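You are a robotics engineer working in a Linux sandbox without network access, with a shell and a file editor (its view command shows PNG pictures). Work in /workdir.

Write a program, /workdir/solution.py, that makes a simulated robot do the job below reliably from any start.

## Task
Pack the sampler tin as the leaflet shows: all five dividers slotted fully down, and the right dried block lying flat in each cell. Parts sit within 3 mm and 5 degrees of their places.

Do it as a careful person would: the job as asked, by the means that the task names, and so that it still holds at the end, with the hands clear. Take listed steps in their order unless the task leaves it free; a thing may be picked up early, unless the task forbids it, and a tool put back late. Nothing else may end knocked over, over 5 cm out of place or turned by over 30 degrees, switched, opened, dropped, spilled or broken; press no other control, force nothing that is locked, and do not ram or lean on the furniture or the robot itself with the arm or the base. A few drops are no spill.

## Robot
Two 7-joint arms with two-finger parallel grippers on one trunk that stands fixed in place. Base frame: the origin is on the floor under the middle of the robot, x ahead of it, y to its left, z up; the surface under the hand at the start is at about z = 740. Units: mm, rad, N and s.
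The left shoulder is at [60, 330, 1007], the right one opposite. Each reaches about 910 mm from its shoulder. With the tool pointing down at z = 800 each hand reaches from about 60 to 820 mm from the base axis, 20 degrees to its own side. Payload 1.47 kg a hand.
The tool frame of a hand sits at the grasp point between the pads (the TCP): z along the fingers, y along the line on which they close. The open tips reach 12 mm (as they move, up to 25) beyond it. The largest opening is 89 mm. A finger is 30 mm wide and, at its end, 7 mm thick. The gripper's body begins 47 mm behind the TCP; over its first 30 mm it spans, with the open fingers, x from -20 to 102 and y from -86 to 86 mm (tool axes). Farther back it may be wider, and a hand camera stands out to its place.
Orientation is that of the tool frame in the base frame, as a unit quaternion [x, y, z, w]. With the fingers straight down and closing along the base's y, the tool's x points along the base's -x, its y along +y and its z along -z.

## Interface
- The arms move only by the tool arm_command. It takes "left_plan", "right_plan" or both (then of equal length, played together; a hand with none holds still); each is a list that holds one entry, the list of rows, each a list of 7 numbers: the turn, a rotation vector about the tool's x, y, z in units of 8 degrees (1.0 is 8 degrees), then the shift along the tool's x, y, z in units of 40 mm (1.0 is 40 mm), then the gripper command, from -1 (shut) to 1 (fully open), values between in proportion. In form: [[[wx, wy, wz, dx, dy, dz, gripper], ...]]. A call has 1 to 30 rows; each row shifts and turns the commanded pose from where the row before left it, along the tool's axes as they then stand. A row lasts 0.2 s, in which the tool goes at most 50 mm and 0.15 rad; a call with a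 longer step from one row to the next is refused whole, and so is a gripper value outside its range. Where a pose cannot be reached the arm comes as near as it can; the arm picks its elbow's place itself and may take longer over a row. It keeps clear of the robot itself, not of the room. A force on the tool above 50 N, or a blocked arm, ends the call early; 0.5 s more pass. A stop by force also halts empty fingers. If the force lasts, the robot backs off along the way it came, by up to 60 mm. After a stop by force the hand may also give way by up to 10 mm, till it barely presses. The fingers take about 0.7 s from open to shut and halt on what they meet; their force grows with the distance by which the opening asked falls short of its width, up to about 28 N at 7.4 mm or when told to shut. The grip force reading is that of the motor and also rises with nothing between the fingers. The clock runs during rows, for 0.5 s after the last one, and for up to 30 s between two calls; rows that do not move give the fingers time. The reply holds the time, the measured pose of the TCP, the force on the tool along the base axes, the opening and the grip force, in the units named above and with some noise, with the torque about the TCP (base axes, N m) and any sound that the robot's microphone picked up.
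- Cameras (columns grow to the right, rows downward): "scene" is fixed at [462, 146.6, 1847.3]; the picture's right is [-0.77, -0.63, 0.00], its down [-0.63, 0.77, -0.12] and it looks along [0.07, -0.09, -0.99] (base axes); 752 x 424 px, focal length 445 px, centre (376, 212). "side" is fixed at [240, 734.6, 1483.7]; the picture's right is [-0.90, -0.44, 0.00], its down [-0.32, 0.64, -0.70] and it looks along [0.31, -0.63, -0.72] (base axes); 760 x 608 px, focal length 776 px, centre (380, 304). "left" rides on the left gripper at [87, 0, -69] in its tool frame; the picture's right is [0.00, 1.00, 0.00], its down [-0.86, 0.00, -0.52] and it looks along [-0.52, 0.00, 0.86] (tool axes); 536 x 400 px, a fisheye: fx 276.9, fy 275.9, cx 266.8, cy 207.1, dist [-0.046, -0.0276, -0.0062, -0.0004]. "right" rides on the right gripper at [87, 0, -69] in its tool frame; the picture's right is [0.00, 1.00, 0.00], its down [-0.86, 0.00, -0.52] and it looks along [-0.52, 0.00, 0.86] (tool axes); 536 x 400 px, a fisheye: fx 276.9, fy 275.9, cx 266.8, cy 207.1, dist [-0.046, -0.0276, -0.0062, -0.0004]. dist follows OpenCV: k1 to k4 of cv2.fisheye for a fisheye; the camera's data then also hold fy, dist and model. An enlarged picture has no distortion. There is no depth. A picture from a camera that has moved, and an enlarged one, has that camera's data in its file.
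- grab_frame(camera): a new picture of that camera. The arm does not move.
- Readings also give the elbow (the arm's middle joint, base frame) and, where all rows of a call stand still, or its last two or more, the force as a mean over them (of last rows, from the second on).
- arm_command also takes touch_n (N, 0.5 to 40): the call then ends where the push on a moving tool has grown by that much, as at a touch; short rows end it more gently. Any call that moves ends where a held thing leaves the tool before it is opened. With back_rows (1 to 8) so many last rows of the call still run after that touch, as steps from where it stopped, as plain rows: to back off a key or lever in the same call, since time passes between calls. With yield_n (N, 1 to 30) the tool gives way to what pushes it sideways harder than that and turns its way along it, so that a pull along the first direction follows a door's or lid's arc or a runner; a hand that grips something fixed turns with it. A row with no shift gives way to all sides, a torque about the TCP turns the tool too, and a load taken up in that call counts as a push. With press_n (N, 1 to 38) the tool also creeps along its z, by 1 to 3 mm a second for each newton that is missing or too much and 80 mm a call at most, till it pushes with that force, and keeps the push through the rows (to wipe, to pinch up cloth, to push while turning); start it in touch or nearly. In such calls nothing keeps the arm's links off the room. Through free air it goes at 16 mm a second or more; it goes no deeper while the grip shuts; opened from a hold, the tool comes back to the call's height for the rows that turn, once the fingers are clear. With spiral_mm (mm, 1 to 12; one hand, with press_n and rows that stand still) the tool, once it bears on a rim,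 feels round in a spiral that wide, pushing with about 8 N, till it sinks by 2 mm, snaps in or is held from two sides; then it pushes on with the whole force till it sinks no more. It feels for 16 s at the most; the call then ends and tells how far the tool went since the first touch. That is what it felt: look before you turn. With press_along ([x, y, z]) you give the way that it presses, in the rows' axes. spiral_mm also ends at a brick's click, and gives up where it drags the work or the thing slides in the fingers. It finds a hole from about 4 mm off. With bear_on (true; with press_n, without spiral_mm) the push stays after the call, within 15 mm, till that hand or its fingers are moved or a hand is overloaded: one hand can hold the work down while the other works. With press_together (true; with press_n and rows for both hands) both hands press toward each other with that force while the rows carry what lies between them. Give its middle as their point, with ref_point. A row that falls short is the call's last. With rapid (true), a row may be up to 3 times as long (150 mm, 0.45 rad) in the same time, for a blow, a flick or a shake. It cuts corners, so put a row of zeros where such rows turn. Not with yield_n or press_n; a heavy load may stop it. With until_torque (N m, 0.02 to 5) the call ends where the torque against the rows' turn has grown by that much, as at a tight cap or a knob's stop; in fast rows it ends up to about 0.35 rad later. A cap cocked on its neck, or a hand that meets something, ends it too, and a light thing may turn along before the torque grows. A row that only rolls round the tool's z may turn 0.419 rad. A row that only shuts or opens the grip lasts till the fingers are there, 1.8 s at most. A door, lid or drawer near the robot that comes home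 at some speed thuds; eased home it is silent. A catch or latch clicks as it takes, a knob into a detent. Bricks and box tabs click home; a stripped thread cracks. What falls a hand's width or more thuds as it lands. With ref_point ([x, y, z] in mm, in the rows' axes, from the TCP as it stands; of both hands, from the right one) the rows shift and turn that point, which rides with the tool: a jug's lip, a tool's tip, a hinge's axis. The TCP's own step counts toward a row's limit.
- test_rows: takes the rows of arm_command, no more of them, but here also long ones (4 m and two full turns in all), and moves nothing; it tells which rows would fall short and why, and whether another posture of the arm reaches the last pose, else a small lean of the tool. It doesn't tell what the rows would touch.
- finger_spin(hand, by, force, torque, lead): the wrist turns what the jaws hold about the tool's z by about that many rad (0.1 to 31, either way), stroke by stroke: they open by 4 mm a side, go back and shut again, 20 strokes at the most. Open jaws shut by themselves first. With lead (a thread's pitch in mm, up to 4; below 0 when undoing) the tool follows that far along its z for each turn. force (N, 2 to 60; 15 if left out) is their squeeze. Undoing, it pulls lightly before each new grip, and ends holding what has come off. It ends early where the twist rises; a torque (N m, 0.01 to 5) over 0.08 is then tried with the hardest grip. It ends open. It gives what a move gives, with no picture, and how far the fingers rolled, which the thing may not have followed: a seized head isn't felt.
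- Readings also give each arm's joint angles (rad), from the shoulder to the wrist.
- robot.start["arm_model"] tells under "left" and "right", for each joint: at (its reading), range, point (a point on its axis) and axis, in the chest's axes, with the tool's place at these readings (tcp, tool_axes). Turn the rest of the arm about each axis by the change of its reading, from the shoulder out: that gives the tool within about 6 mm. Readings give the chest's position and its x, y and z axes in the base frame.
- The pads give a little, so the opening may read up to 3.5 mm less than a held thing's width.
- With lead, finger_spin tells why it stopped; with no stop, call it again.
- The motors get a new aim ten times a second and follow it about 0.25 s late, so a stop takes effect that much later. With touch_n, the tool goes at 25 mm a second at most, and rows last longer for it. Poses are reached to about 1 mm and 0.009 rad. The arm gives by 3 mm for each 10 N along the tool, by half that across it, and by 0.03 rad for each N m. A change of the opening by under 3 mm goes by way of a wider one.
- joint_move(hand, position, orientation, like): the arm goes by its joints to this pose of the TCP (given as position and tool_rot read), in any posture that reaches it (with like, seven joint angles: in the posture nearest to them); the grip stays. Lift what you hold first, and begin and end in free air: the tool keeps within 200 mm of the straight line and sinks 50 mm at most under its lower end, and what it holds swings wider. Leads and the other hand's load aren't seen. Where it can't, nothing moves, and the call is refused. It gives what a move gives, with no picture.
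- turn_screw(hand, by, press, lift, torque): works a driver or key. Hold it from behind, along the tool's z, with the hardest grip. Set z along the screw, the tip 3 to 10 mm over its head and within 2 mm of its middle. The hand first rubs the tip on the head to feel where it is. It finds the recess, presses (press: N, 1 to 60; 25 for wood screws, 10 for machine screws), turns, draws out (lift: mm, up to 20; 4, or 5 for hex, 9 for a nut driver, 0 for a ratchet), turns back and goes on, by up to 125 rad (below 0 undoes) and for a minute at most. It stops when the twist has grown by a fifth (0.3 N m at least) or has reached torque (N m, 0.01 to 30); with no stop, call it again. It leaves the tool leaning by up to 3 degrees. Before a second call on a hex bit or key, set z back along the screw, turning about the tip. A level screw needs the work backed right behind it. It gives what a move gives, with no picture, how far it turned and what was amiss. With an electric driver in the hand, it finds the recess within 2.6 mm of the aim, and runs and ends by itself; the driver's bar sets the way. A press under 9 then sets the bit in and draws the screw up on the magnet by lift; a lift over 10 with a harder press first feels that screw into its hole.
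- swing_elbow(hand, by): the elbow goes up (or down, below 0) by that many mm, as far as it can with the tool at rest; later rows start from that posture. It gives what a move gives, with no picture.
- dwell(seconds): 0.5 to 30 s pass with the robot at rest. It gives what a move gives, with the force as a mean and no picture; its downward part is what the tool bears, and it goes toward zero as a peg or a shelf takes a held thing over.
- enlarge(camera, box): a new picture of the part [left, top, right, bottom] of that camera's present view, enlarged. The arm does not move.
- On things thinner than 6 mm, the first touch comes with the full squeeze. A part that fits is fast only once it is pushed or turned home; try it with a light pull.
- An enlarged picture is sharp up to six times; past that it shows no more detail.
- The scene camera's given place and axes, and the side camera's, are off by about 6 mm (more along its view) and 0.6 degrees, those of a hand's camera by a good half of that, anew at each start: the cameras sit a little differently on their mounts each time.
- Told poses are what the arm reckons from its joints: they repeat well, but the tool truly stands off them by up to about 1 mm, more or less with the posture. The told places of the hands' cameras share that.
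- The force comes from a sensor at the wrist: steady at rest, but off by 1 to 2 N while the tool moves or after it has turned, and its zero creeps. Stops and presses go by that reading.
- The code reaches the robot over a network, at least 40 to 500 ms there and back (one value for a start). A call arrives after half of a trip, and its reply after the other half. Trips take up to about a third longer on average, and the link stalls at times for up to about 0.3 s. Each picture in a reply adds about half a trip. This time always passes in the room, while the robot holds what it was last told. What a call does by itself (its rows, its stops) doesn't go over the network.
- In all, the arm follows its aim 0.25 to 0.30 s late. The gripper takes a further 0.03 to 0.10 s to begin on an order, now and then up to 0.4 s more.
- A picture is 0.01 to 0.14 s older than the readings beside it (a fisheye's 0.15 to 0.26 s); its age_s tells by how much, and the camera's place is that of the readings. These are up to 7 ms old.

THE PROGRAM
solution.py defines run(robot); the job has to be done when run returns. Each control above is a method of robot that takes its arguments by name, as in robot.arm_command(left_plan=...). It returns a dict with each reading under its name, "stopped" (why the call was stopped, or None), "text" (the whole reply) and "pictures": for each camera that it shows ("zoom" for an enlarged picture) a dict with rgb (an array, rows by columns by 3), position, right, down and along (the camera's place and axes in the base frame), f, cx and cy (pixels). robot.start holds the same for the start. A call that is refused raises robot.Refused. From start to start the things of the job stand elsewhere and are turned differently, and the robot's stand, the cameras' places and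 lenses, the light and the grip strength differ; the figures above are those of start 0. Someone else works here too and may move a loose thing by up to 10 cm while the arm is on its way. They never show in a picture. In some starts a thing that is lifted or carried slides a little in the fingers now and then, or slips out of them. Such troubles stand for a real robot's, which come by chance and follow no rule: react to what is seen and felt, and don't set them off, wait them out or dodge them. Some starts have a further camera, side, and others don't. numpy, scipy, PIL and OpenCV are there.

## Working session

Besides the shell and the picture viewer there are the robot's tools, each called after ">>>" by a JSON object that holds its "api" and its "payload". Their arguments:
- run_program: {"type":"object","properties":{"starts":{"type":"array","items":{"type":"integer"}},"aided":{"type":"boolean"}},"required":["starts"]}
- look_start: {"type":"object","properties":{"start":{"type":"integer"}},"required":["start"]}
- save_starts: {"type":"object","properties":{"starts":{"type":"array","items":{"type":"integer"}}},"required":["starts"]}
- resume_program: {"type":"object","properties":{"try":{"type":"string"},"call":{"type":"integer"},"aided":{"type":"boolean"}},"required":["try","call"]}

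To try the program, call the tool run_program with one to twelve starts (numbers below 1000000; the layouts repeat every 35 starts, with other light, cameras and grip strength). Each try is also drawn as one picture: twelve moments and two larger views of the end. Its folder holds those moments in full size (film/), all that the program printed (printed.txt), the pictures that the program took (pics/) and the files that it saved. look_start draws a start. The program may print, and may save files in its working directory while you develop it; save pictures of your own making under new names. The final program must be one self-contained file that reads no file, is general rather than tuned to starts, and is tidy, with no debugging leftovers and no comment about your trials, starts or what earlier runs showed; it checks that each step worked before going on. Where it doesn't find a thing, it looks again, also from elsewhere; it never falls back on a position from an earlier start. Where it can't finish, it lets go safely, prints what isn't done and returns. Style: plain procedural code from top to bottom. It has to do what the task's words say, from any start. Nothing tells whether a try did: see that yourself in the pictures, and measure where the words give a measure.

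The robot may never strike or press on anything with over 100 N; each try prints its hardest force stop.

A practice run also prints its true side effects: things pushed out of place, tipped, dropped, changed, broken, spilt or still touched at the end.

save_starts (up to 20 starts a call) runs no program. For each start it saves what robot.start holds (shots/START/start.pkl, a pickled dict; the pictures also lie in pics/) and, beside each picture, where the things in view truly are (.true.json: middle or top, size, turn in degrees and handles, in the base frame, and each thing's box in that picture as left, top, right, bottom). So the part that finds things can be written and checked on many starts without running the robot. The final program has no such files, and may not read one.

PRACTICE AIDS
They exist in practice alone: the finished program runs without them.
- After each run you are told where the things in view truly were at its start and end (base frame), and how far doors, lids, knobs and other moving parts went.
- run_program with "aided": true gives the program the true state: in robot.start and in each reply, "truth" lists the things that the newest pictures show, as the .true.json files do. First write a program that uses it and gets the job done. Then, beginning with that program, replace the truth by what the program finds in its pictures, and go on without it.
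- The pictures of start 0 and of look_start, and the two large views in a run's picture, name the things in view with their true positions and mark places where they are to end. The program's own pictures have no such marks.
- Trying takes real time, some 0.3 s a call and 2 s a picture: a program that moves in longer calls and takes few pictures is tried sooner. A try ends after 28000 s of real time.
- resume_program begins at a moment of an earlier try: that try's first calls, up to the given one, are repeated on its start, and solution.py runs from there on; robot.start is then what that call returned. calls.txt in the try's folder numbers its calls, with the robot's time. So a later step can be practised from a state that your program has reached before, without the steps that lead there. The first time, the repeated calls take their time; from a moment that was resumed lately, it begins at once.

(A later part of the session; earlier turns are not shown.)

```bash
cd /workdir && ls runs && wc -l src/* && grep "SEATED\|!\|again\|relay\|stand_up\|nudge" runs/011_*/log.txt | cut -c1-200 | head -150
```

```text
002_start1
003_start1
004_start1
005_start1
006_start11
006_start2
006_start7
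007_start35
007_start38
007_start40
007_start41
007_start42
007_start45
007_start46
007_start48
007_start53
007_start72
007_start77
007_start81
008_start1
008_start15
008_start2
008_start9
009_start1
009_start14
009_start15
009_start17
009_start2
009_start9
010_start1
010_start14
011_start1
011_start11
011_start18
011_start41
011_start48
  370 src/a_core.py
  261 src/b_fit.py
  108 src/c_find.py
  255 src/d_handle.py
   89 src/e_main.py
   64 src/z_dev.py
 1147 total
runs/011_start1/log.txt:      ! 74 put_in stopped in row 10 (left hand): the force on the tool changed (795.1, 0.3)
runs/011_start1/log.txt:      ! 75 put_in stopped in row 5 (left hand): it sank and bears again, or is (784.8, 0.9)
runs/011_start1/log.txt:          SEATED long divider [ 0.3 -0.3  0.3  0.2  0.1  0.2]
runs/011_start1/log.txt:          SEATED long divider [ 0.6 -0.1  0.4  0.   0.2 -0. ]
runs/011_start1/log.txt:trying again: the short divider slipped out
runs/011_start1/log.txt: 173  227 stand_up
runs/011_start1/log.txt:          SEATED short divider [ 0.4 -0.5 -1.4  0.1  0.7  0.1]
runs/011_start1/log.txt:          SEATED short divider [ 0.1 -0.1 -0.4 -0.3  0.3  0.3]
runs/011_start1/log.txt:          SEATED short divider [ 0.   0.2 -0.4 -0.2  0.2 -0.2]
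runs/011_start1/log.txt:          SEATED beef [-0.2 -0.9 -0.2 -0.  -0.9 -0.2]
runs/011_start1/log.txt:      ! 362 put_in stopped in row 8 (right hand): the held thing left the tool; (864.6, -0.3)
runs/011_start1/log.txt:trying again: stopped in row 8 (right hand): the held thing left the tool; the commanded pose is now the measured one
runs/011_start1/log.txt:          SEATED beef [ 1.2  1.  -0.6 -0.   0.2 -0.2]
runs/011_start1/log.txt:trying again: the beef has moved
runs/011_start1/log.txt:          SEATED beef [ 0.5  0.7 -0.7  0.   0.4 -0.6]
runs/011_start1/log.txt:          SEATED beef [ 0.4 -0.4  0.6 -0.2 -0.1  0.9]
runs/011_start1/log.txt:          SEATED pea [ 1.2  0.3 -0.5 -1.6 -5.4 -0.4]
runs/011_start1/log.txt:          SEATED pea [ 1.4 -0.5  0.2  0.9 -5.   1.1]
runs/011_start1/log.txt:          SEATED corn [ 0.3  0.7 -0.9 -1.1 -0.1  0.9]
runs/011_start1/log.txt:          SEATED corn [ 0.   0.4 -0.9  0.5 -2.4 -1.9]
runs/011_start1/log.txt:          SEATED corn [ 0.3  0.4  0.4 -0.6 -3.2 -1.4]
runs/011_start1/log.txt:          SEATED corn [-0.5  0.6  0.7 -0.3 -1.1  0.6]
runs/011_start1/log.txt:          UNSEATED strawberry [ 1.4  1.7 -1.4 -0.2  0.3 -0.2]
runs/011_start1/log.txt: 920 1075 nudge
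runs/011_start1/log.txt:      ! 923 nudge stopped in row 16 (right hand): the force on the tool change (804.4, 1.0)
runs/011_start1/log.txt:          SEATED strawberry [-2.1  0.2 -0.8 -1.4  0.3  0.5]
runs/011_start1/log.txt:      ! 957 pick_up stopped in row 1 (right hand): the held thing left the tool; (801.4, 0.3)
runs/011_start1/log.txt:trying again: stopped in row 1 (right hand): the held thing left the tool; the commanded pose is now the measured one
runs/011_start1/log.txt:          SEATED strawberry [-0.7  1.  -1.  -0.2  0.4  1. ]
runs/011_start11/log.txt:          SEATED long divider [-0.2  0.1 -0.1  0.2 -0.4 -0.2]
runs/011_start11/log.txt:      ! 109 put_in stopped in row 7 (left hand): the force on the tool changed  (803.0, 0.0)
runs/011_start11/log.txt:          SEATED long divider [-0.1  0.5 -0.2  0.  -0.4 -0.5]
runs/011_start11/log.txt:          SEATED short divider [-0.5 -0.7 -1.1  0.1 -1.  -0.3]
runs/011_start11/log.txt:      ! 176 pick_up stopped in row 1 (left hand): the held thing left the tool;  (799.9, 0.3)
runs/011_start11/log.txt:trying again: stopped in row 1 (left hand): the held thing left the tool; the commanded pose is now the measured one
runs/011_start11/log.txt:          SEATED short divider [-0.1 -0.4 -1.1 -0.1 -1.2  0.1]
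runs/011_start11/log.txt:          SEATED short divider [-0.7 -0.8 -0.9 -0.  -1.1  0.2]
runs/011_start11/log.txt:          SEATED beef [-0.1  1.3  1.  -0.  -0.2  1. ]
runs/011_start11/log.txt:          SEATED beef [-0.2 -0.6 -0.8 -0.  -0.   0.7]
runs/011_start11/log.txt:          SEATED beef [ 1.  -1.  -0.  -0.4  0.2 -0.5]
runs/011_start11/log.txt:          SEATED beef [-0.4 -1.7 -0.8 -0.1 -0.2  0.5]
runs/011_start11/log.txt:          SEATED pea [-1.2  0.8  0.  -1.2 -0.2 -1.5]
runs/011_start11/log.txt:          SEATED pea [-1.1 -0.5 -0.4  2.5 -0.   1.3]
runs/011_start11/log.txt:          SEATED corn [-1.1 -1.4 -0.   0.1 -0.7 -1.8]
runs/011_start11/log.txt:          SEATED corn [-1.7  0.  -0.2 -0.7  0.3  0.4]
runs/011_start11/log.txt:          SEATED corn [-0.6 -1.3  0.8 -0.6  1.7 -1.1]
runs/011_start11/log.txt:          UNSEATED corn [-1.5 -2.2 -0.6 -0.6  0.5  3. ]
runs/011_start11/log.txt: 736  951 nudge
runs/011_start11/log.txt:      ! 739 nudge stopped in row 15 (right hand): the force on the tool change (807.2, 0.7)
runs/011_start11/log.txt:          UNSEATED corn [-1.  -1.9 -0.8  0.3  0.4  4. ]
runs/011_start11/log.txt: 753  971 nudge
runs/011_start11/log.txt:      ! 756 nudge stopped in row 15 (right hand): the force on the tool change (807.2, 0.7)
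runs/011_start11/log.txt:          SEATED corn [-1.  -1.3 -0.8 -1.2  0.1  1.8]
runs/011_start11/log.txt:          UNSEATED strawberry [-0.1  0.2 -1.5  0.   0.7 -3.8]
runs/011_start11/log.txt: 815 1042 nudge
runs/011_start11/log.txt:      ! 820 nudge stopped in row 14 (right hand): the force on the tool change (805.4, 1.2)
runs/011_start11/log.txt:          SEATED strawberry [ 0.3  0.  -1.1 -0.6 -0.2 -0.2]
runs/011_start11/log.txt:          UNSEATED strawberry [-0.5 -1.8 -1.6  0.2  1.2  5.4]
runs/011_start11/log.txt: 879 1117 nudge
runs/011_start11/log.txt:      ! 884 nudge stopped in row 17 (left hand): the force on the tool changed (804.4, 0.8)
runs/011_start11/log.txt:          SEATED strawberry [-0.6 -0.5 -0.7  0.6  4.   0.1]
runs/011_start18/log.txt:          SEATED long divider [ 0.4 -0.3  0.5  0.2  0.3  0. ]
runs/011_start18/log.txt:          SEATED long divider [ 1.2  0.1  0.5 -0.   0.4  0.1]
runs/011_start18/log.txt:          SEATED short divider [-0.   0.8 -1.1 -0.1 -0.1  0.1]
runs/011_start18/log.txt:          SEATED short divider [ 0.1  1.5 -1.3 -0.   0.1  0.1]
runs/011_start18/log.txt:          SEATED short divider [-0.2 -0.  -0.6  0.1  0.1 -0.2]
runs/011_start18/log.txt:          SEATED beef [ 0.6 -0.2 -0.5 -0.3 -1.2  0.6]
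runs/011_start18/log.txt:          SEATED beef [ 1.4 -0.2  0.2  0.2 -3.2  0.4]
runs/011_start18/log.txt:          UNSEATED beef [ 2.9  0.4 -0.3 -0.4 -1.6  0.5]
runs/011_start18/log.txt: 363  432 nudge
runs/011_start18/log.txt:      ! 366 nudge stopped in row 17 (right hand): the force on the tool change (804.5, 1.2)
runs/011_start18/log.txt:          SEATED beef [ 2.3  0.  -0.8 -0.4 -0.8 -0.9]
runs/011_start18/log.txt: 392  461 relay
runs/011_start18/log.txt:      ! 400 pick_up stopped in row 6 (left hand): the force on the tool changed  (784.6, 0.9)
runs/011_start18/log.txt:trying again: the fingers met something beside the beef
runs/011_start18/log.txt: 446  533 relay
runs/011_start18/log.txt:          SEATED beef [-0.1 -0.2  0.7 -0.5 -0.1 -0.3]
runs/011_start18/log.txt:          SEATED pea [-0.9  0.6 -0.6 -0.1 -0.2 -1. ]
runs/011_start18/log.txt:          UNSEATED pea [ 2.2 -0.4  0.5  0.6 -2.7  0.5]
runs/011_start18/log.txt: 611  722 nudge
runs/011_start18/log.txt:      ! 618 nudge stopped in row 17 (right hand): the force on the tool change (804.6, 0.9)
runs/011_start18/log.txt:          SEATED pea [ 1.6 -0.2  0.7  0.8 -3.3  0.3]
runs/011_start18/log.txt:          SEATED corn [ 1.7 -1.1 -0.2 -0.6 -0.6 -2.5]
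runs/011_start18/log.txt:          SEATED corn [-0.2  0.4  0.9 -0.2 -2.9  1.2]
runs/011_start18/log.txt:      ! 755 put_in stopped in row 8 (right hand): the force on the tool changed (813.7, 0.1)
runs/011_start18/log.txt:          SEATED corn [ 0.  -0.2  0.  -0.7 -1.1  1.1]
runs/011_start18/log.txt:          SEATED corn [ 1.3 -0.7  0.1 -0.3 -0.8  1.2]
runs/011_start18/log.txt:          SEATED strawberry [ 0.9 -0.  -0.3 -0.3 -3.6  0.6]
runs/011_start18/log.txt:          SEATED strawberry [ 1.1  0.6 -1.2  0.5  1.3  1.2]
runs/011_start41/log.txt:          SEATED long divider [0.7 0.2 0.2 0.3 0.3 0.2]
runs/011_start41/log.txt:          SEATED long divider [ 0.7 -0.2  0.3  0.4  0.2  0.1]
runs/011_start41/log.txt:          SEATED short divider [-0.3  0.6 -0.8 -0.  -0.3  0.5]
runs/011_start41/log.txt:          SEATED short divider [-0.3  0.4 -0.7 -0.1 -0.2 -0.1]
runs/011_start41/log.txt:          SEATED short divider [-0.4  0.2 -0.1 -0.1 -0.1 -0. ]
runs/011_start41/log.txt:          SEATED beef [ 0.1 -0.7 -0.2 -0.1 -0.1  0.3]
runs/011_start41/log.txt:          SEATED beef [ 0.9 -0.  -0.2  0.2 -0.7 -0.6]
runs/011_start41/log.txt:          SEATED beef [ 1.5  0.  -0.6 -0.1 -0.8  1. ]
runs/011_start41/log.txt:          SEATED beef [ 0.1  0.1 -0.2 -0.5 -0.9 -0.1]
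runs/011_start41/log.txt:trying again: the pea slipped out
runs/011_start41/log.txt:          SEATED pea [ 1.   1.  -0.7 -0.3 -0.6  1.2]
runs/011_start41/log.txt:          SEATED pea [-0.2  0.8  0.4  1.5 -0.8 -2. ]
runs/011_start41/log.txt:          SEATED corn [ 0.1  1.5 -0.2 -0.4 -3.2  1.3]
runs/011_start41/log.txt:          SEATED corn [-0.6  0.2 -0.4 -0.3 -0.9  1.5]
runs/011_start41/log.txt:          SEATED corn [ 0.8 -0.4 -0.2 -0.1 -1.4  0.6]
runs/011_start41/log.txt:          SEATED corn [ 0.9  0.1 -0.3 -0.6 -1.1 -0.8]
runs/011_start41/log.txt:          SEATED strawberry [-1.9  0.4 -0.1 -1.1  1.9 -0.4]
runs/011_start41/log.txt:          SEATED strawberry [ 0.1 -0.9 -1.1  0.1  0.3 -1.2]
runs/011_start48/log.txt:          SEATED long divider [-0.4  0.1 -0.5  0.2 -0.2  0.1]
runs/011_start48/log.txt:      ! 101 pick_up stopped in row 2 (left hand): the held thing left the tool;  (800.9, -1.2)
runs/011_start48/log.txt:trying again: stopped in row 2 (left hand): the held thing left the tool; the commanded pose is now the measured one
runs/011_start48/log.txt:      ! 156 put_in stopped in row 8 (left hand): the force on the tool changed  (802.4, 0.4)
runs/011_start48/log.txt:          UNSEATED long divider [-1.2 -2.4  8.9 38.3  0.2 -0. ]
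runs/011_start48/log.txt: 167  241 stand_up
runs/011_start48/log.txt: 167  241 relay
runs/011_start48/log.txt:      ! 179 pick_up stopped in row 7 (right hand): the force on the tool changed (797.5, 3.0)
runs/011_start48/log.txt:trying again: the fingers met something beside the long divider
runs/011_start48/log.txt:          UNSEATED long divider [   0.4   -2.2    9.  -142.     0.     0.2]
runs/011_start48/log.txt: 219  317 stand_up
runs/011_start48/log.txt: 219  317 relay
runs/011_start48/log.txt:      ! 222 pick_up stopped in row 2 (right hand): the arm was blocked (forearm  (983.4, 0.8)
runs/011_start48/log.txt:trying again: stopped in row 2 (right hand): the arm was blocked (forearm on something outside); the commanded pose is now the measured one
runs/011_start48/log.txt:          UNSEATED long divider [   0.8   -2.2    9.2 -142.7   -0.    -0. ]
runs/011_start48/log.txt: 256  372 stand_up
runs/011_start48/log.txt: 256  372 relay
runs/011_start48/log.txt:      ! 266 pick_up stopped in row 6 (right hand): the force on the tool changed (798.2, 3.5)
runs/011_start48/log.txt:trying again: the fingers met something beside the long divider
runs/011_start48/log.txt:          SEATED long divider [-0.2  0.2 -0.4 -0.  -0.2 -0.1]
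runs/011_start48/log.txt:      ! 329 put_in stopped in row 8 (left hand): the force on the tool changed  (801.4, -0.3)
runs/011_start48/log.txt:          SEATED short divider [-0.6  1.2 -0.5 -0.2 -0.3  0.1]
runs/011_start48/log.txt:      ! 367 put_in stopped in row 8 (left hand): the force on the tool changed  (801.0, -0.2)
runs/011_start48/log.txt:      ! 368 put_in stopped in row 5 (left hand): it sank and bears again, or is (781.4, 1.1)
runs/011_start48/log.txt:          SEATED short divider [-0.1  0.8 -0.2 -0.2 -0.4  0.4]
runs/011_start48/log.txt:          SEATED short divider [-0.8  0.6  0.2  0.1 -0.3 -0. ]
runs/011_start48/log.txt:          SEATED beef [ 0.1  0.3 -1.2 -0.2  0.7 -1.1]
runs/011_start48/log.txt:          SEATED beef [-0.9 -0.1  0.2 -1.8  0.6 -0.3]
runs/011_start48/log.txt:          SEATED beef [ 0.3 -0.9 -0.4 -1.1  0.4  0.7]
runs/011_start48/log.txt:          SEATED beef [ 0.6 -1.8  0.7 -2.1  0.1  1.1]
runs/011_start48/log.txt:          SEATED pea [-0.1 -0.2 -0.5 -1.9  0.9 -0.6]
runs/011_start48/log.txt:          SEATED pea [ 0.7 -1.   0.2  0.3 -0.3 -1.3]
runs/011_start48/log.txt:trying again: the corn slipped out
runs/011_start48/log.txt:          SEATED corn [ 0.5  0.4  0.2 -2.9  0.2 -0.2]
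runs/011_start48/log.txt:          SEATED corn [-1.3  0.7 -0.  -1.1  0.2  1.1]
runs/011_start48/log.txt:          SEATED corn [-1.1 -0.2 -0.4  1.2  0.6  1.3]
runs/011_start48/log.txt:          SEATED corn [-0.7  0.2 -0.4  1.   1.6 -0. ]
runs/011_start48/log.txt:          SEATED strawberry [-0.  -0.5 -0.5  1.8 -0.7 -0.2]
runs/011_start48/log.txt:          UNSEATED strawberry [-2.6  2.3 -0.8 -0.6  0.3 -0.4]
runs/011_start48/log.txt:1030 1310 nudge
runs/011_start48/log.txt:      ! 1033 nudge stopped in row 17 (left hand): the force on the tool changed (804.8, 1.0)
runs/011_start48/log.txt:          SEATED strawberry [-1.6  1.6 -0.8 -0.6  0.9 -0.1]
```

```bash
cd /workdir && cat src/a_core.py src/c_find.py
```

```text
"""Pack the sampler tin: two long dividers, three short ones, then twelve dried blocks.

Lengths are in mm and angles in degrees. A pose is a 4 x 4 matrix in the base frame.
"""
import functools
import itertools

import cv2
import numpy as np
from numpy.linalg import inv, norm
from scipy import ndimage
from scipy.optimize import least_squares, minimize
from scipy.spatial.transform import Rotation

TABLE = 740.0
TRAVEL = TABLE + 125
SIDE = {"left": 1, "right": -1}
OTHER = {"left": "right", "right": "left"}
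WIDE = 89.0
FIELD = 1.03

PATTERN = [["strawberry", "corn", "pea", "beef"],
           ["corn", "beef", "beef", "corn"],
           ["beef", "pea", "corn", "strawberry"]]
DIVIDERS = ["long divider", "short divider"]
BLOCKS = ["beef", "pea", "corn", "strawberry"]
SIZE = {"long divider": np.array([199.0, 3, 22]), "short divider": np.array([149.0, 3, 22]),
        **{kind: np.array([42.0, 42, 32]) for kind in BLOCKS}}
NOTCHES = {"long divider": [(-50, 0, 7), (0, 0, 7), (50, 0, 7)], "short divider": [(-25, 0, -7), (25, 0, -7)]}
ROUGHNESS = {"beef": 1.2, "pea": 2.5, "corn": 2.3, "strawberry": 3.0}

# Each colour is a line in the plane of log(red / green) and log(green / blue), with the table's wood at zero.
COLOURS = {"wood": [(-0.06, -0.13), (0.03, 0.07)], "grey": [(-0.26, -0.40), (-0.06, -0.10)],
           "beef": [(0.01, -0.18), (0.04, -0.08)], "pea": [(-0.36, 0.10), (-0.42, 0.40)],
           "corn": [(-0.14, 0.10), (0.05, 0.50)], "strawberry": [(0.25, -0.33), (0.60, -0.35)],
           "long divider": [(-0.50, -0.32), (-0.90, -0.33)], "short divider": [(0.15, -0.03), (0.38, 0.30)]}

S = {}


class Trouble(Exception):
    """A step did not work."""


# ---------------------------------------------------------------- poses

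def first(entry):
    return entry[0]


def shift(x=0.0, y=0.0, z=0.0):
    T = np.eye(4)
    T[:3, 3] = x, y, z
    return T


def twist(v):
    """The pose of a shift v[:3] and a rotation vector v[3:]."""
    T = shift(*v[:3])
    T[:3, :3] = cv2.Rodrigues(np.radians(np.array(v[3:], float)))[0]
    return T


def untwist(T):
    return np.r_[T[:3, 3], Rotation.from_matrix(T[:3, :3]).as_rotvec(degrees=True)]


def turn(axis, angle):
    return twist(np.eye(6)[3 + "xyz".index(axis)] * angle)


def apply(T, points):
    return np.asarray(points, float) @ T[:3, :3].T + T[:3, 3]


def unit(v):
    return v / np.maximum(norm(v, axis=-1, keepdims=True), 1e-9)


def heading(v):
    return np.degrees(np.arctan2(v[1], v[0]))


def angle_between(a, b):
    return np.degrees(np.arctan2(norm(np.cross(a, b)), np.dot(a, b)))


def distance(A, B):
    """How far apart two poses are, as seen from above."""
    return norm((A - B)[:2, 3])


def levelled(T):
    return shift(*T[:3, 3]) @ turn("z", heading(T[:3, 0]))


def tilt_of(T):
    """How far a part's z axis is from upright, either way up."""
    return np.degrees(np.arccos(min(1.0, abs(T[2, 2]))))


def pointing_down(place, yaw, lean=0.0):
    """A tool pose with the camera on the side yaw, the fingers leaning toward that side."""
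    return shift(*place) @ turn("z", yaw) @ turn("x", 180) @ turn("y", lean)


def corners(size):
    return np.array(list(itertools.product((-0.5, 0.5), repeat=3))) * size


def grid(*axes):
    return np.stack(np.meshgrid(*axes, indexing="ij"), -1).squeeze()


def beyond(T, size, points):
    """How far points lie outside a box; below zero inside it."""
    return np.max(abs(apply(inv(T), points)) - np.array(size) / 2, axis=-1)


def inside(T, size, points):
    return beyond(T, size, points) < 0


def crosses(T, size, eye, ways):
    """Which of the lines from eye to eye + ways meet a box."""
    start, way = apply(inv(T), eye), ways @ T[:3, :3] + 1e-12
    a, b = (-np.array(size) / 2 - start) / way, (np.array(size) / 2 - start) / way
    return np.maximum(np.minimum(a, b).max(-1), 0) < np.minimum(np.maximum(a, b).min(-1), 1)


# ---------------------------------------------------------------- the arms

def tip_length(opening):
    """How far the fingertips reach beyond the TCP; they swing forward as they close."""
    return np.sqrt(55 ** 2 - (35.5 - (WIDE - opening) / 2) ** 2) - 30


def gripper_boxes(opening):
    """The fingers, their backs, their links and the body as (pose, size) in the tool frame."""
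    y, z = opening / 2, tip_length(opening)
    parts = [((0, y + 3.5, z - 20), (31, 7, 40)), ((0, y + 10, z - 27), (18, 8, 30)),
             ((0, y + 14, z - 56), (34, 26, 36)), ((0, y / 2 + 38, z - 70), (30, 50, 40))]
    return [(shift(*np.multiply(place, (1, side, 1))), np.array(size)) for place, size in parts for side in (1, -1)] + [
        (shift(z=-105), np.array([76, 110, 90]))]


def shoulder(hand):
    return np.array([60.0, 330.0 * SIDE[hand], 1007.0])


def posture(hand, T):
    """With the elbow up: shoulder-to-wrist distance, forearm twist, wrist bend and wrist roll."""
    upper, fore, z = 297.7, 351.2, T[:3, 2]
    flange = T[:3, 3] - 247 * z - shoulder(hand)
    forearm = flange * [1, 1, 0]
    for _ in range(6):
        out = unit(forearm - (forearm @ z) * z)
        wrist = flange - 76 * out
        span, level = norm(wrist), unit(wrist * [1, 1, 0])
        inner = np.arccos(np.clip((fore ** 2 + span ** 2 - upper ** 2) / (2 * fore * span), -1, 1))
        pitch = np.arcsin(wrist[2] / span) - inner - 0.2225
        forearm = level * np.cos(pitch) + [0, 0, np.sin(pitch)]
    under = level * np.sin(pitch) - [0, 0, np.cos(pitch)]
    roll = np.degrees(np.arctan2(out @ T[:3, 1], out @ T[:3, 0]))
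    return span, angle_between(under, z - (z @ forearm) * forearm), angle_between(forearm, z), roll


def strain(hand, T):
    """How awkward a tool pose is for the arm: 0 is easy, infinity is out of reach."""
    span, wrung, bend, roll = posture(hand, T)
    if not 230 < span < 642 or wrung > 95 or not 17 < bend < 150 or abs(roll) > 142:
        return np.inf
    excess = np.array([(span - 610) / 25, (wrung - 50) / 40, (30 - bend) / 10, (abs(roll) - 95) / 40])
    return np.sum(np.maximum(excess, 0) ** 2)


def tool(hand):
    T = shift(*S["reading"][hand + "_position"])
    T[:3, :3] = Rotation.from_quat(S["reading"][hand + "_tool_rot"]).as_matrix()
    return T


def gap(hand):
    return S["reading"][hand + "_finger_gap"]


def lean_and_yaw(hand, T, roll):
    """Split an orientation into a lean and a yaw that counts the wrist's full turns."""
    z = T[:3, 2]
    lean = unit(np.cross([0, 0, -1.0], z)) * angle_between([0, 0, -1.0], z)
    yaw = heading(twist([0, 0, 0, *-lean])[:3, :3] @ T[:3, 0])
    near = heading(T[:3, 3] - 247 * z - shoulder(hand)) + roll
    return np.r_[T[:3, 3], lean, near + (yaw - near + 180) % 360 - 180]


def rows_through(hand, poses, step):
    """Rows that lead from the commanded pose through these poses, never past the wrist's stop."""
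    last = S["aim"][hand]
    a = lean_and_yaw(hand, last, SIDE[hand] * np.degrees(S["reading"][hand + "_joint angles"][6]))
    rows = []
    for T in poses:
        b = lean_and_yaw(hand, T, posture(hand, T)[3])
        count = int(np.ceil(max(norm((b - a)[:3]) / step, (norm((b - a)[3:6]) + abs(b - a)[6]) / 8.3, 1e-3)))
        for v in np.linspace(a, b, count + 1)[1:]:
            here = twist(v[:6]) @ pointing_down([0, 0, 0], v[6])
            change = untwist(inv(last) @ here)
            rows.append([*change[3:] / 8, *change[:3] / 40, S["opening"][hand] / (WIDE / 2) - 1])
            last = here
        a = b
    return np.array(rows).tolist()


def move(hand, *poses, opening=None, step=45.0, **options):
    """Go through the poses. Returns why the arm stopped early, or None."""
    if opening is not None:
        S["opening"][hand] = float(np.clip(opening, 0, WIDE))
    poses = poses or [S["aim"][hand]]
    rows = rows_through(hand, poses, step)
    for at in range(0, len(rows), 30):
        S["reading"] = S["robot"].arm_command(**{hand + "_plan": [rows[at:at + 30]]}, **options)
        why = S["reading"]["stopped"] or next((key for key in S["reading"] if "out of reach" in key), None)
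        if why:
            S["aim"][hand] = tool(hand)
            return why
    S["aim"][hand] = poses[-1]
    return None


def go(hand, *poses, **options):
    """A move that has to get there."""
    why = move(hand, *poses, **options)
    if why:
        raise Trouble(why)


def settle():
    """Let the arms come to rest, since they follow late and a picture is older than its readings."""
    if S["settled"] is not S["reading"]:
        S["settled"] = S["reading"] = S["robot"].dwell(seconds=0.6)


def go_exactly(hand, *poses, **options):
    """A move that makes up for what the arm is off at its end."""
    go(hand, *poses, **options)
    for _ in range(3):
        settle()
        error = untwist(inv(poses[-1]) @ tool(hand))
        if norm(error[:3]) < 0.9 and norm(error[3:]) < 0.5:
            return
        S["aim"][hand] = poses[-1] @ twist(0.8 * error)
        go(hand, poses[-1])


def raised(T, height):
    return shift(z=height) @ T


def aloft(T):
    """The pose above T at which the hand and its load clear everything on the table."""
    return raised(T, max(0, TRAVEL - T[2, 3]))


def rest_pose(hand):
    return pointing_down([390, 340 * SIDE[hand], 990], 0)


def parked(hand):
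    return norm((S["aim"][hand] - rest_pose(hand))[:3, 3]) < 20


def park(hand):
    """Go to the rest pose, the last part by the joints, which keeps the elbow from swinging out sideways."""
    if parked(hand):
        return
    rest, outward = rest_pose(hand), heading(S["aim"][hand][:3, 3] - shoulder(hand))
    if S["aim"][hand][2, 3] < TRAVEL + 60:
        go(hand, aloft(S["aim"][hand]), shift(*shoulder(hand)) @ turn("z", outward) @ pointing_down([520, 0, -70], 0))
    try:
        S["reading"] = S["robot"].joint_move(hand=hand, position=rest[:3, 3].tolist(), like=[0, -0.4, 0, 2.4, 0, 1.2, 0],
                                             orientation=Rotation.from_matrix(rest[:3, :3]).as_quat().tolist())
    except S["robot"].Refused:
        S["reading"] = S["robot"].swing_elbow(hand=hand, by=100)
    S["aim"][hand] = tool(hand)
    if not parked(hand):
        go(hand, rest)


# ---------------------------------------------------------------- the cameras

def seat(hand):
    """The told pose of a hand's camera in the tool frame."""
    return shift(86.65, 0, -68.65 - 0.25 * SIDE[hand]) @ turn("y", -31.15) @ turn("z", 90)


def as_view(camera, picture, hide_load=True):
    """A picture with its camera's pose, and a mask of the pixels that show the room."""
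    T = shift(*picture["position"])
    T[:3, :3] = np.c_[picture["right"], picture["down"], picture["along"]]
    view = {**picture, "camera": camera, "pose": T @ S["mount"].get(camera, np.eye(4))}
    height, width = picture["rgb"].shape[:2]
    ways = rays(view, grid(np.arange(2, height, 4), np.arange(2, width, 4))[..., ::-1])
    clear = ways @ T[:3, 2] > np.cos(FIELD)
    if camera in SIDE:
        load = [(S["held"][camera][1], SIZE[S["held"][camera][0]] + 4)] if camera in S["held"] and hide_load else []
        for pose, size in gripper_boxes(gap(camera)) + load:
            clear &= ~crosses(tool(camera) @ pose, size + 2, view["pose"][:3, 3], 500 * ways)
    view["clear"] = cv2.resize(clear.astype("u1"), (width, height), interpolation=cv2.INTER_NEAREST)
    return view


def project(view, points):
    """Pixel places of points."""
    x, y, z = np.moveaxis(apply(inv(view["pose"]), points), -1, 0)
    if "dist" in view:
        r = np.hypot(x, y) + 1e-9
        theta = np.minimum(np.arctan2(r, z), 1.25)
        scale = theta * np.polyval([*view["dist"][::-1], 1], theta ** 2) / r
    else:
        scale = 1 / np.maximum(z, 1e-3)
    return np.stack([view["cx"] + view["f"] * x * scale, view["cy"] + view.get("fy", view["f"]) * y * scale], -1)


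def rays(view, pixels):
    """Unit directions of pixels in the base frame."""
    flat = (np.asarray(pixels, float) - [view["cx"], view["cy"]]) / [view["f"], view.get("fy", view["f"])]
    if "dist" in view:
        theta = np.linspace(0, 1.25, 500)
        r = norm(flat, axis=-1, keepdims=True) + 1e-9
        flat *= np.tan(np.interp(r, theta * np.polyval([*view["dist"][::-1], 1], theta ** 2), theta)) / r
    return unit(np.concatenate([flat, np.ones_like(flat[..., :1])], -1)) @ view["pose"][:3, :3].T


def look(hand, hide_load=True):
    settle()
    return as_view(hand, S["robot"].grab_frame(camera=hand)["pictures"][hand], hide_load)


def zoom(hand, middle, width):
    """An enlarged picture from the hand's camera that is so wide at this point."""
    settle()
    lens = {**S["robot"].start["pictures"][hand], "pose": tool(hand) @ seat(hand) @ S["mount"][hand]}
    pixels = project(lens, middle + corners([width, width, 0]) @ lens["pose"][:3, :3].T)
    size = np.array(lens["rgb"].shape[1::-1])
    low = np.clip(pixels.min(0), 0, size - 30)
    high = np.clip(pixels.max(0), low + 30, size)
    return as_view(hand, S["robot"].enlarge(camera=hand, box=np.r_[low, high].tolist())["pictures"]["zoom"])


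def vantage(hand, eye, target):
    """A tool pose, in the plane of the arm, that has the camera at or near eye and the target well in its picture."""
    eye = np.array(eye, float)
    for _ in range(25):
        found = [(np.inf, None)]
        for lean in range(0, 61, 4):
            T = pointing_down([0, 0, 0], heading(eye - shoulder(hand)), lean)
            T[:3, 3] = eye - apply(T, seat(hand)[:3, 3])
            off = angle_between(T[:3, :3] @ [-0.34, 0, 0.94], target - eye)
            if off < 42 and T[2, 3] > TRAVEL - 20:
                found.append((strain(hand, T) + (off / 20) ** 2, T))
        cost, T = min(found, key=first)
        if cost < 5:
            return T
        eye += 15 * unit(([560, 250 * SIDE[hand], 0] - eye) * [1, 1, 0])
    raise Trouble("a place cannot be viewed")


def take_post(hand, eye, target):
    """Bring a hand's camera to eye, with the other hand out of the way."""
    park(OTHER[hand])
    go(hand, vantage(hand, eye, np.array(target, float)), opening=None if hand in S["held"] else WIDE)


# ---------------------------------------------------------------- finding the things

def calibrate(hand):
    """Look at the open fingers over the bare table, for the camera's true place and its colour cast."""
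    for x, y in ((510, 330), (460, 400), (460, 240)):
        go(hand, pointing_down([x, y * SIDE[hand], TRAVEL], 0, 20), opening=WIDE)
        view = look(hand)
        share, mount = fit_mount(view)
        if share > 0.8:
            S["mount"][hand], S["wood"][hand] = mount, np.median(chroma(view)[200:330, 190:340], axis=(0, 1))
            return
    raise Trouble(f"the {hand} camera does not show the fingers")


def viewer(T):
    """The hand that is to look at a place: the nearer one, or rather the one that is already at work."""
    return min(SIDE, key=lambda hand: distance(T, shift(*shoulder(hand))) + 220 * parked(hand))


def find_leaflet():
    """The space in and behind the leaflet, from the features of its print that stand high above the table."""
    views = []
    for y in (170, 50, -70, 280):
        take_post("left", (600, y, TABLE + 310), (780, y, TABLE))
        views.append((look("left"), 1))
        points = feature_points(views)
        points = points[inside(shift(1000, 50, TABLE + 190), (500, 800, 250), points)]
        if len(points) > 40:
            return [(main_plane(points, 6) @ shift(z=-200), np.array([700, 640, 400]))]
    return []


def measure_tin(hand, guess):
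    take_post(hand, guess[:3, 3] + [0, 0, 230], guess[:3, 3])
    views = [look(hand)]
    share, pose = fit_tin(views, guess)
    if share < 0.7:
        share, pose = fit_tin(views, search_tin(views, guess[:2, 3], 260))
    if share < 0.6:
        raise Trouble("the tin was not found")
    S["tin"] = pose if pose[:3, 0] @ S["tin"][:3, 0] > 0 else pose @ turn("z", 180)


def track_tin(hand, views):
    """Bring the tin's pose up to date from these views, or look for it anew. Tells whether the views did."""
    share, pose = fit_tin(views, S["tin"])
    if share > 0.6:
        S["tin"] = pose
    else:
        measure_tin(hand, S["tin"])
    return share > 0.6


def survey(spread=0):
    """Look over the whole table for the tin and the loose parts. With spread, from other places."""
    views = []
    for hand in ("right", "left"):
        for x, y in ((590 - spread, 380), (670, 260 + spread / 2), (560 - spread, 170), (650, 60 - spread)):
            take_post(hand, (x, y * SIDE[hand], TABLE + 340), (x, y * SIDE[hand], TABLE))
            views.append(look(hand))
    measure_tin("left", S["tin"] if S["packed"] else search_tin(views, (620, 50), 340))
    S["loose"] = [(kind, pose) for kind in SIZE for pose in search_parts(views, kind, (590, 40), 640)]


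def misses_near(T, radius):
    return sum(distance(T, miss) < radius and angle_between(T[:3, 0], miss[:3, 0]) < 15 for miss in S["misses"])


def choose(kind):
    """The loose part to take next: one that lies on the tin, else the nearest that has not given trouble."""
    poses = [pose for name, pose in S["loose"] if name == kind]
    if not poses:
        raise Trouble(f"no loose {kind} was found")
    return min(poses, key=lambda pose: pose[0, 3] - 400 * on_tin(pose) + 150 * misses_near(pose, 25))


def on_tin(T):
    return inside(S["tin"], (226, 176, 200), T[:3, 3])


def inspect(kind, guess):
    """The exact pose of the part at or near guess, from close views."""
    block = kind in BLOCKS
    offsets = [(20, 35, 185), (20, -35, 185), (-40, 0, 185)] if block else [(0, 70, 185), (0, -70, 185)]
    S["loose"] = [(name, pose) for name, pose in S["loose"] if pose is not guess]
    for _ in range(3):
        hand, guess, wide, close = viewer(guess), levelled(guess), [], []
        for eye in guess[:3, 3] + offsets if block else apply(guess, offsets):
            take_post(hand, eye, guess[:3, 3])
            wide.append(look(hand))
            close.append(zoom(hand, guess[:3, 3], 100) if block else wide[-1])
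        if on_tin(guess):
            track_tin(hand, wide)
        near = min(search_parts(wide, kind, guess[:2, 3], 150 if block else 220),
                   key=lambda pose: distance(pose, guess), default=None)
        if near is None:
            break
        if distance(near, guess) < 20 and (block or abs(near[:3, 0] @ guess[:3, 0]) > 0.9):
            screens = tin_walls(S["tin"]) + [(S["tin"] @ place, SIZE[name]) for name, place in S["packed"]]
            share, pose = (fit_block if block else fit_divider)(close, kind, near, screens)
            if share > 0.6:
                S["loose"] = [(name, other) for name, other in S["loose"] if name != kind or distance(other, pose) > 20]
                return pose
        guess = near
    S["misses"].append(guess)
    raise Trouble(f"the {kind} is not where it was")
```

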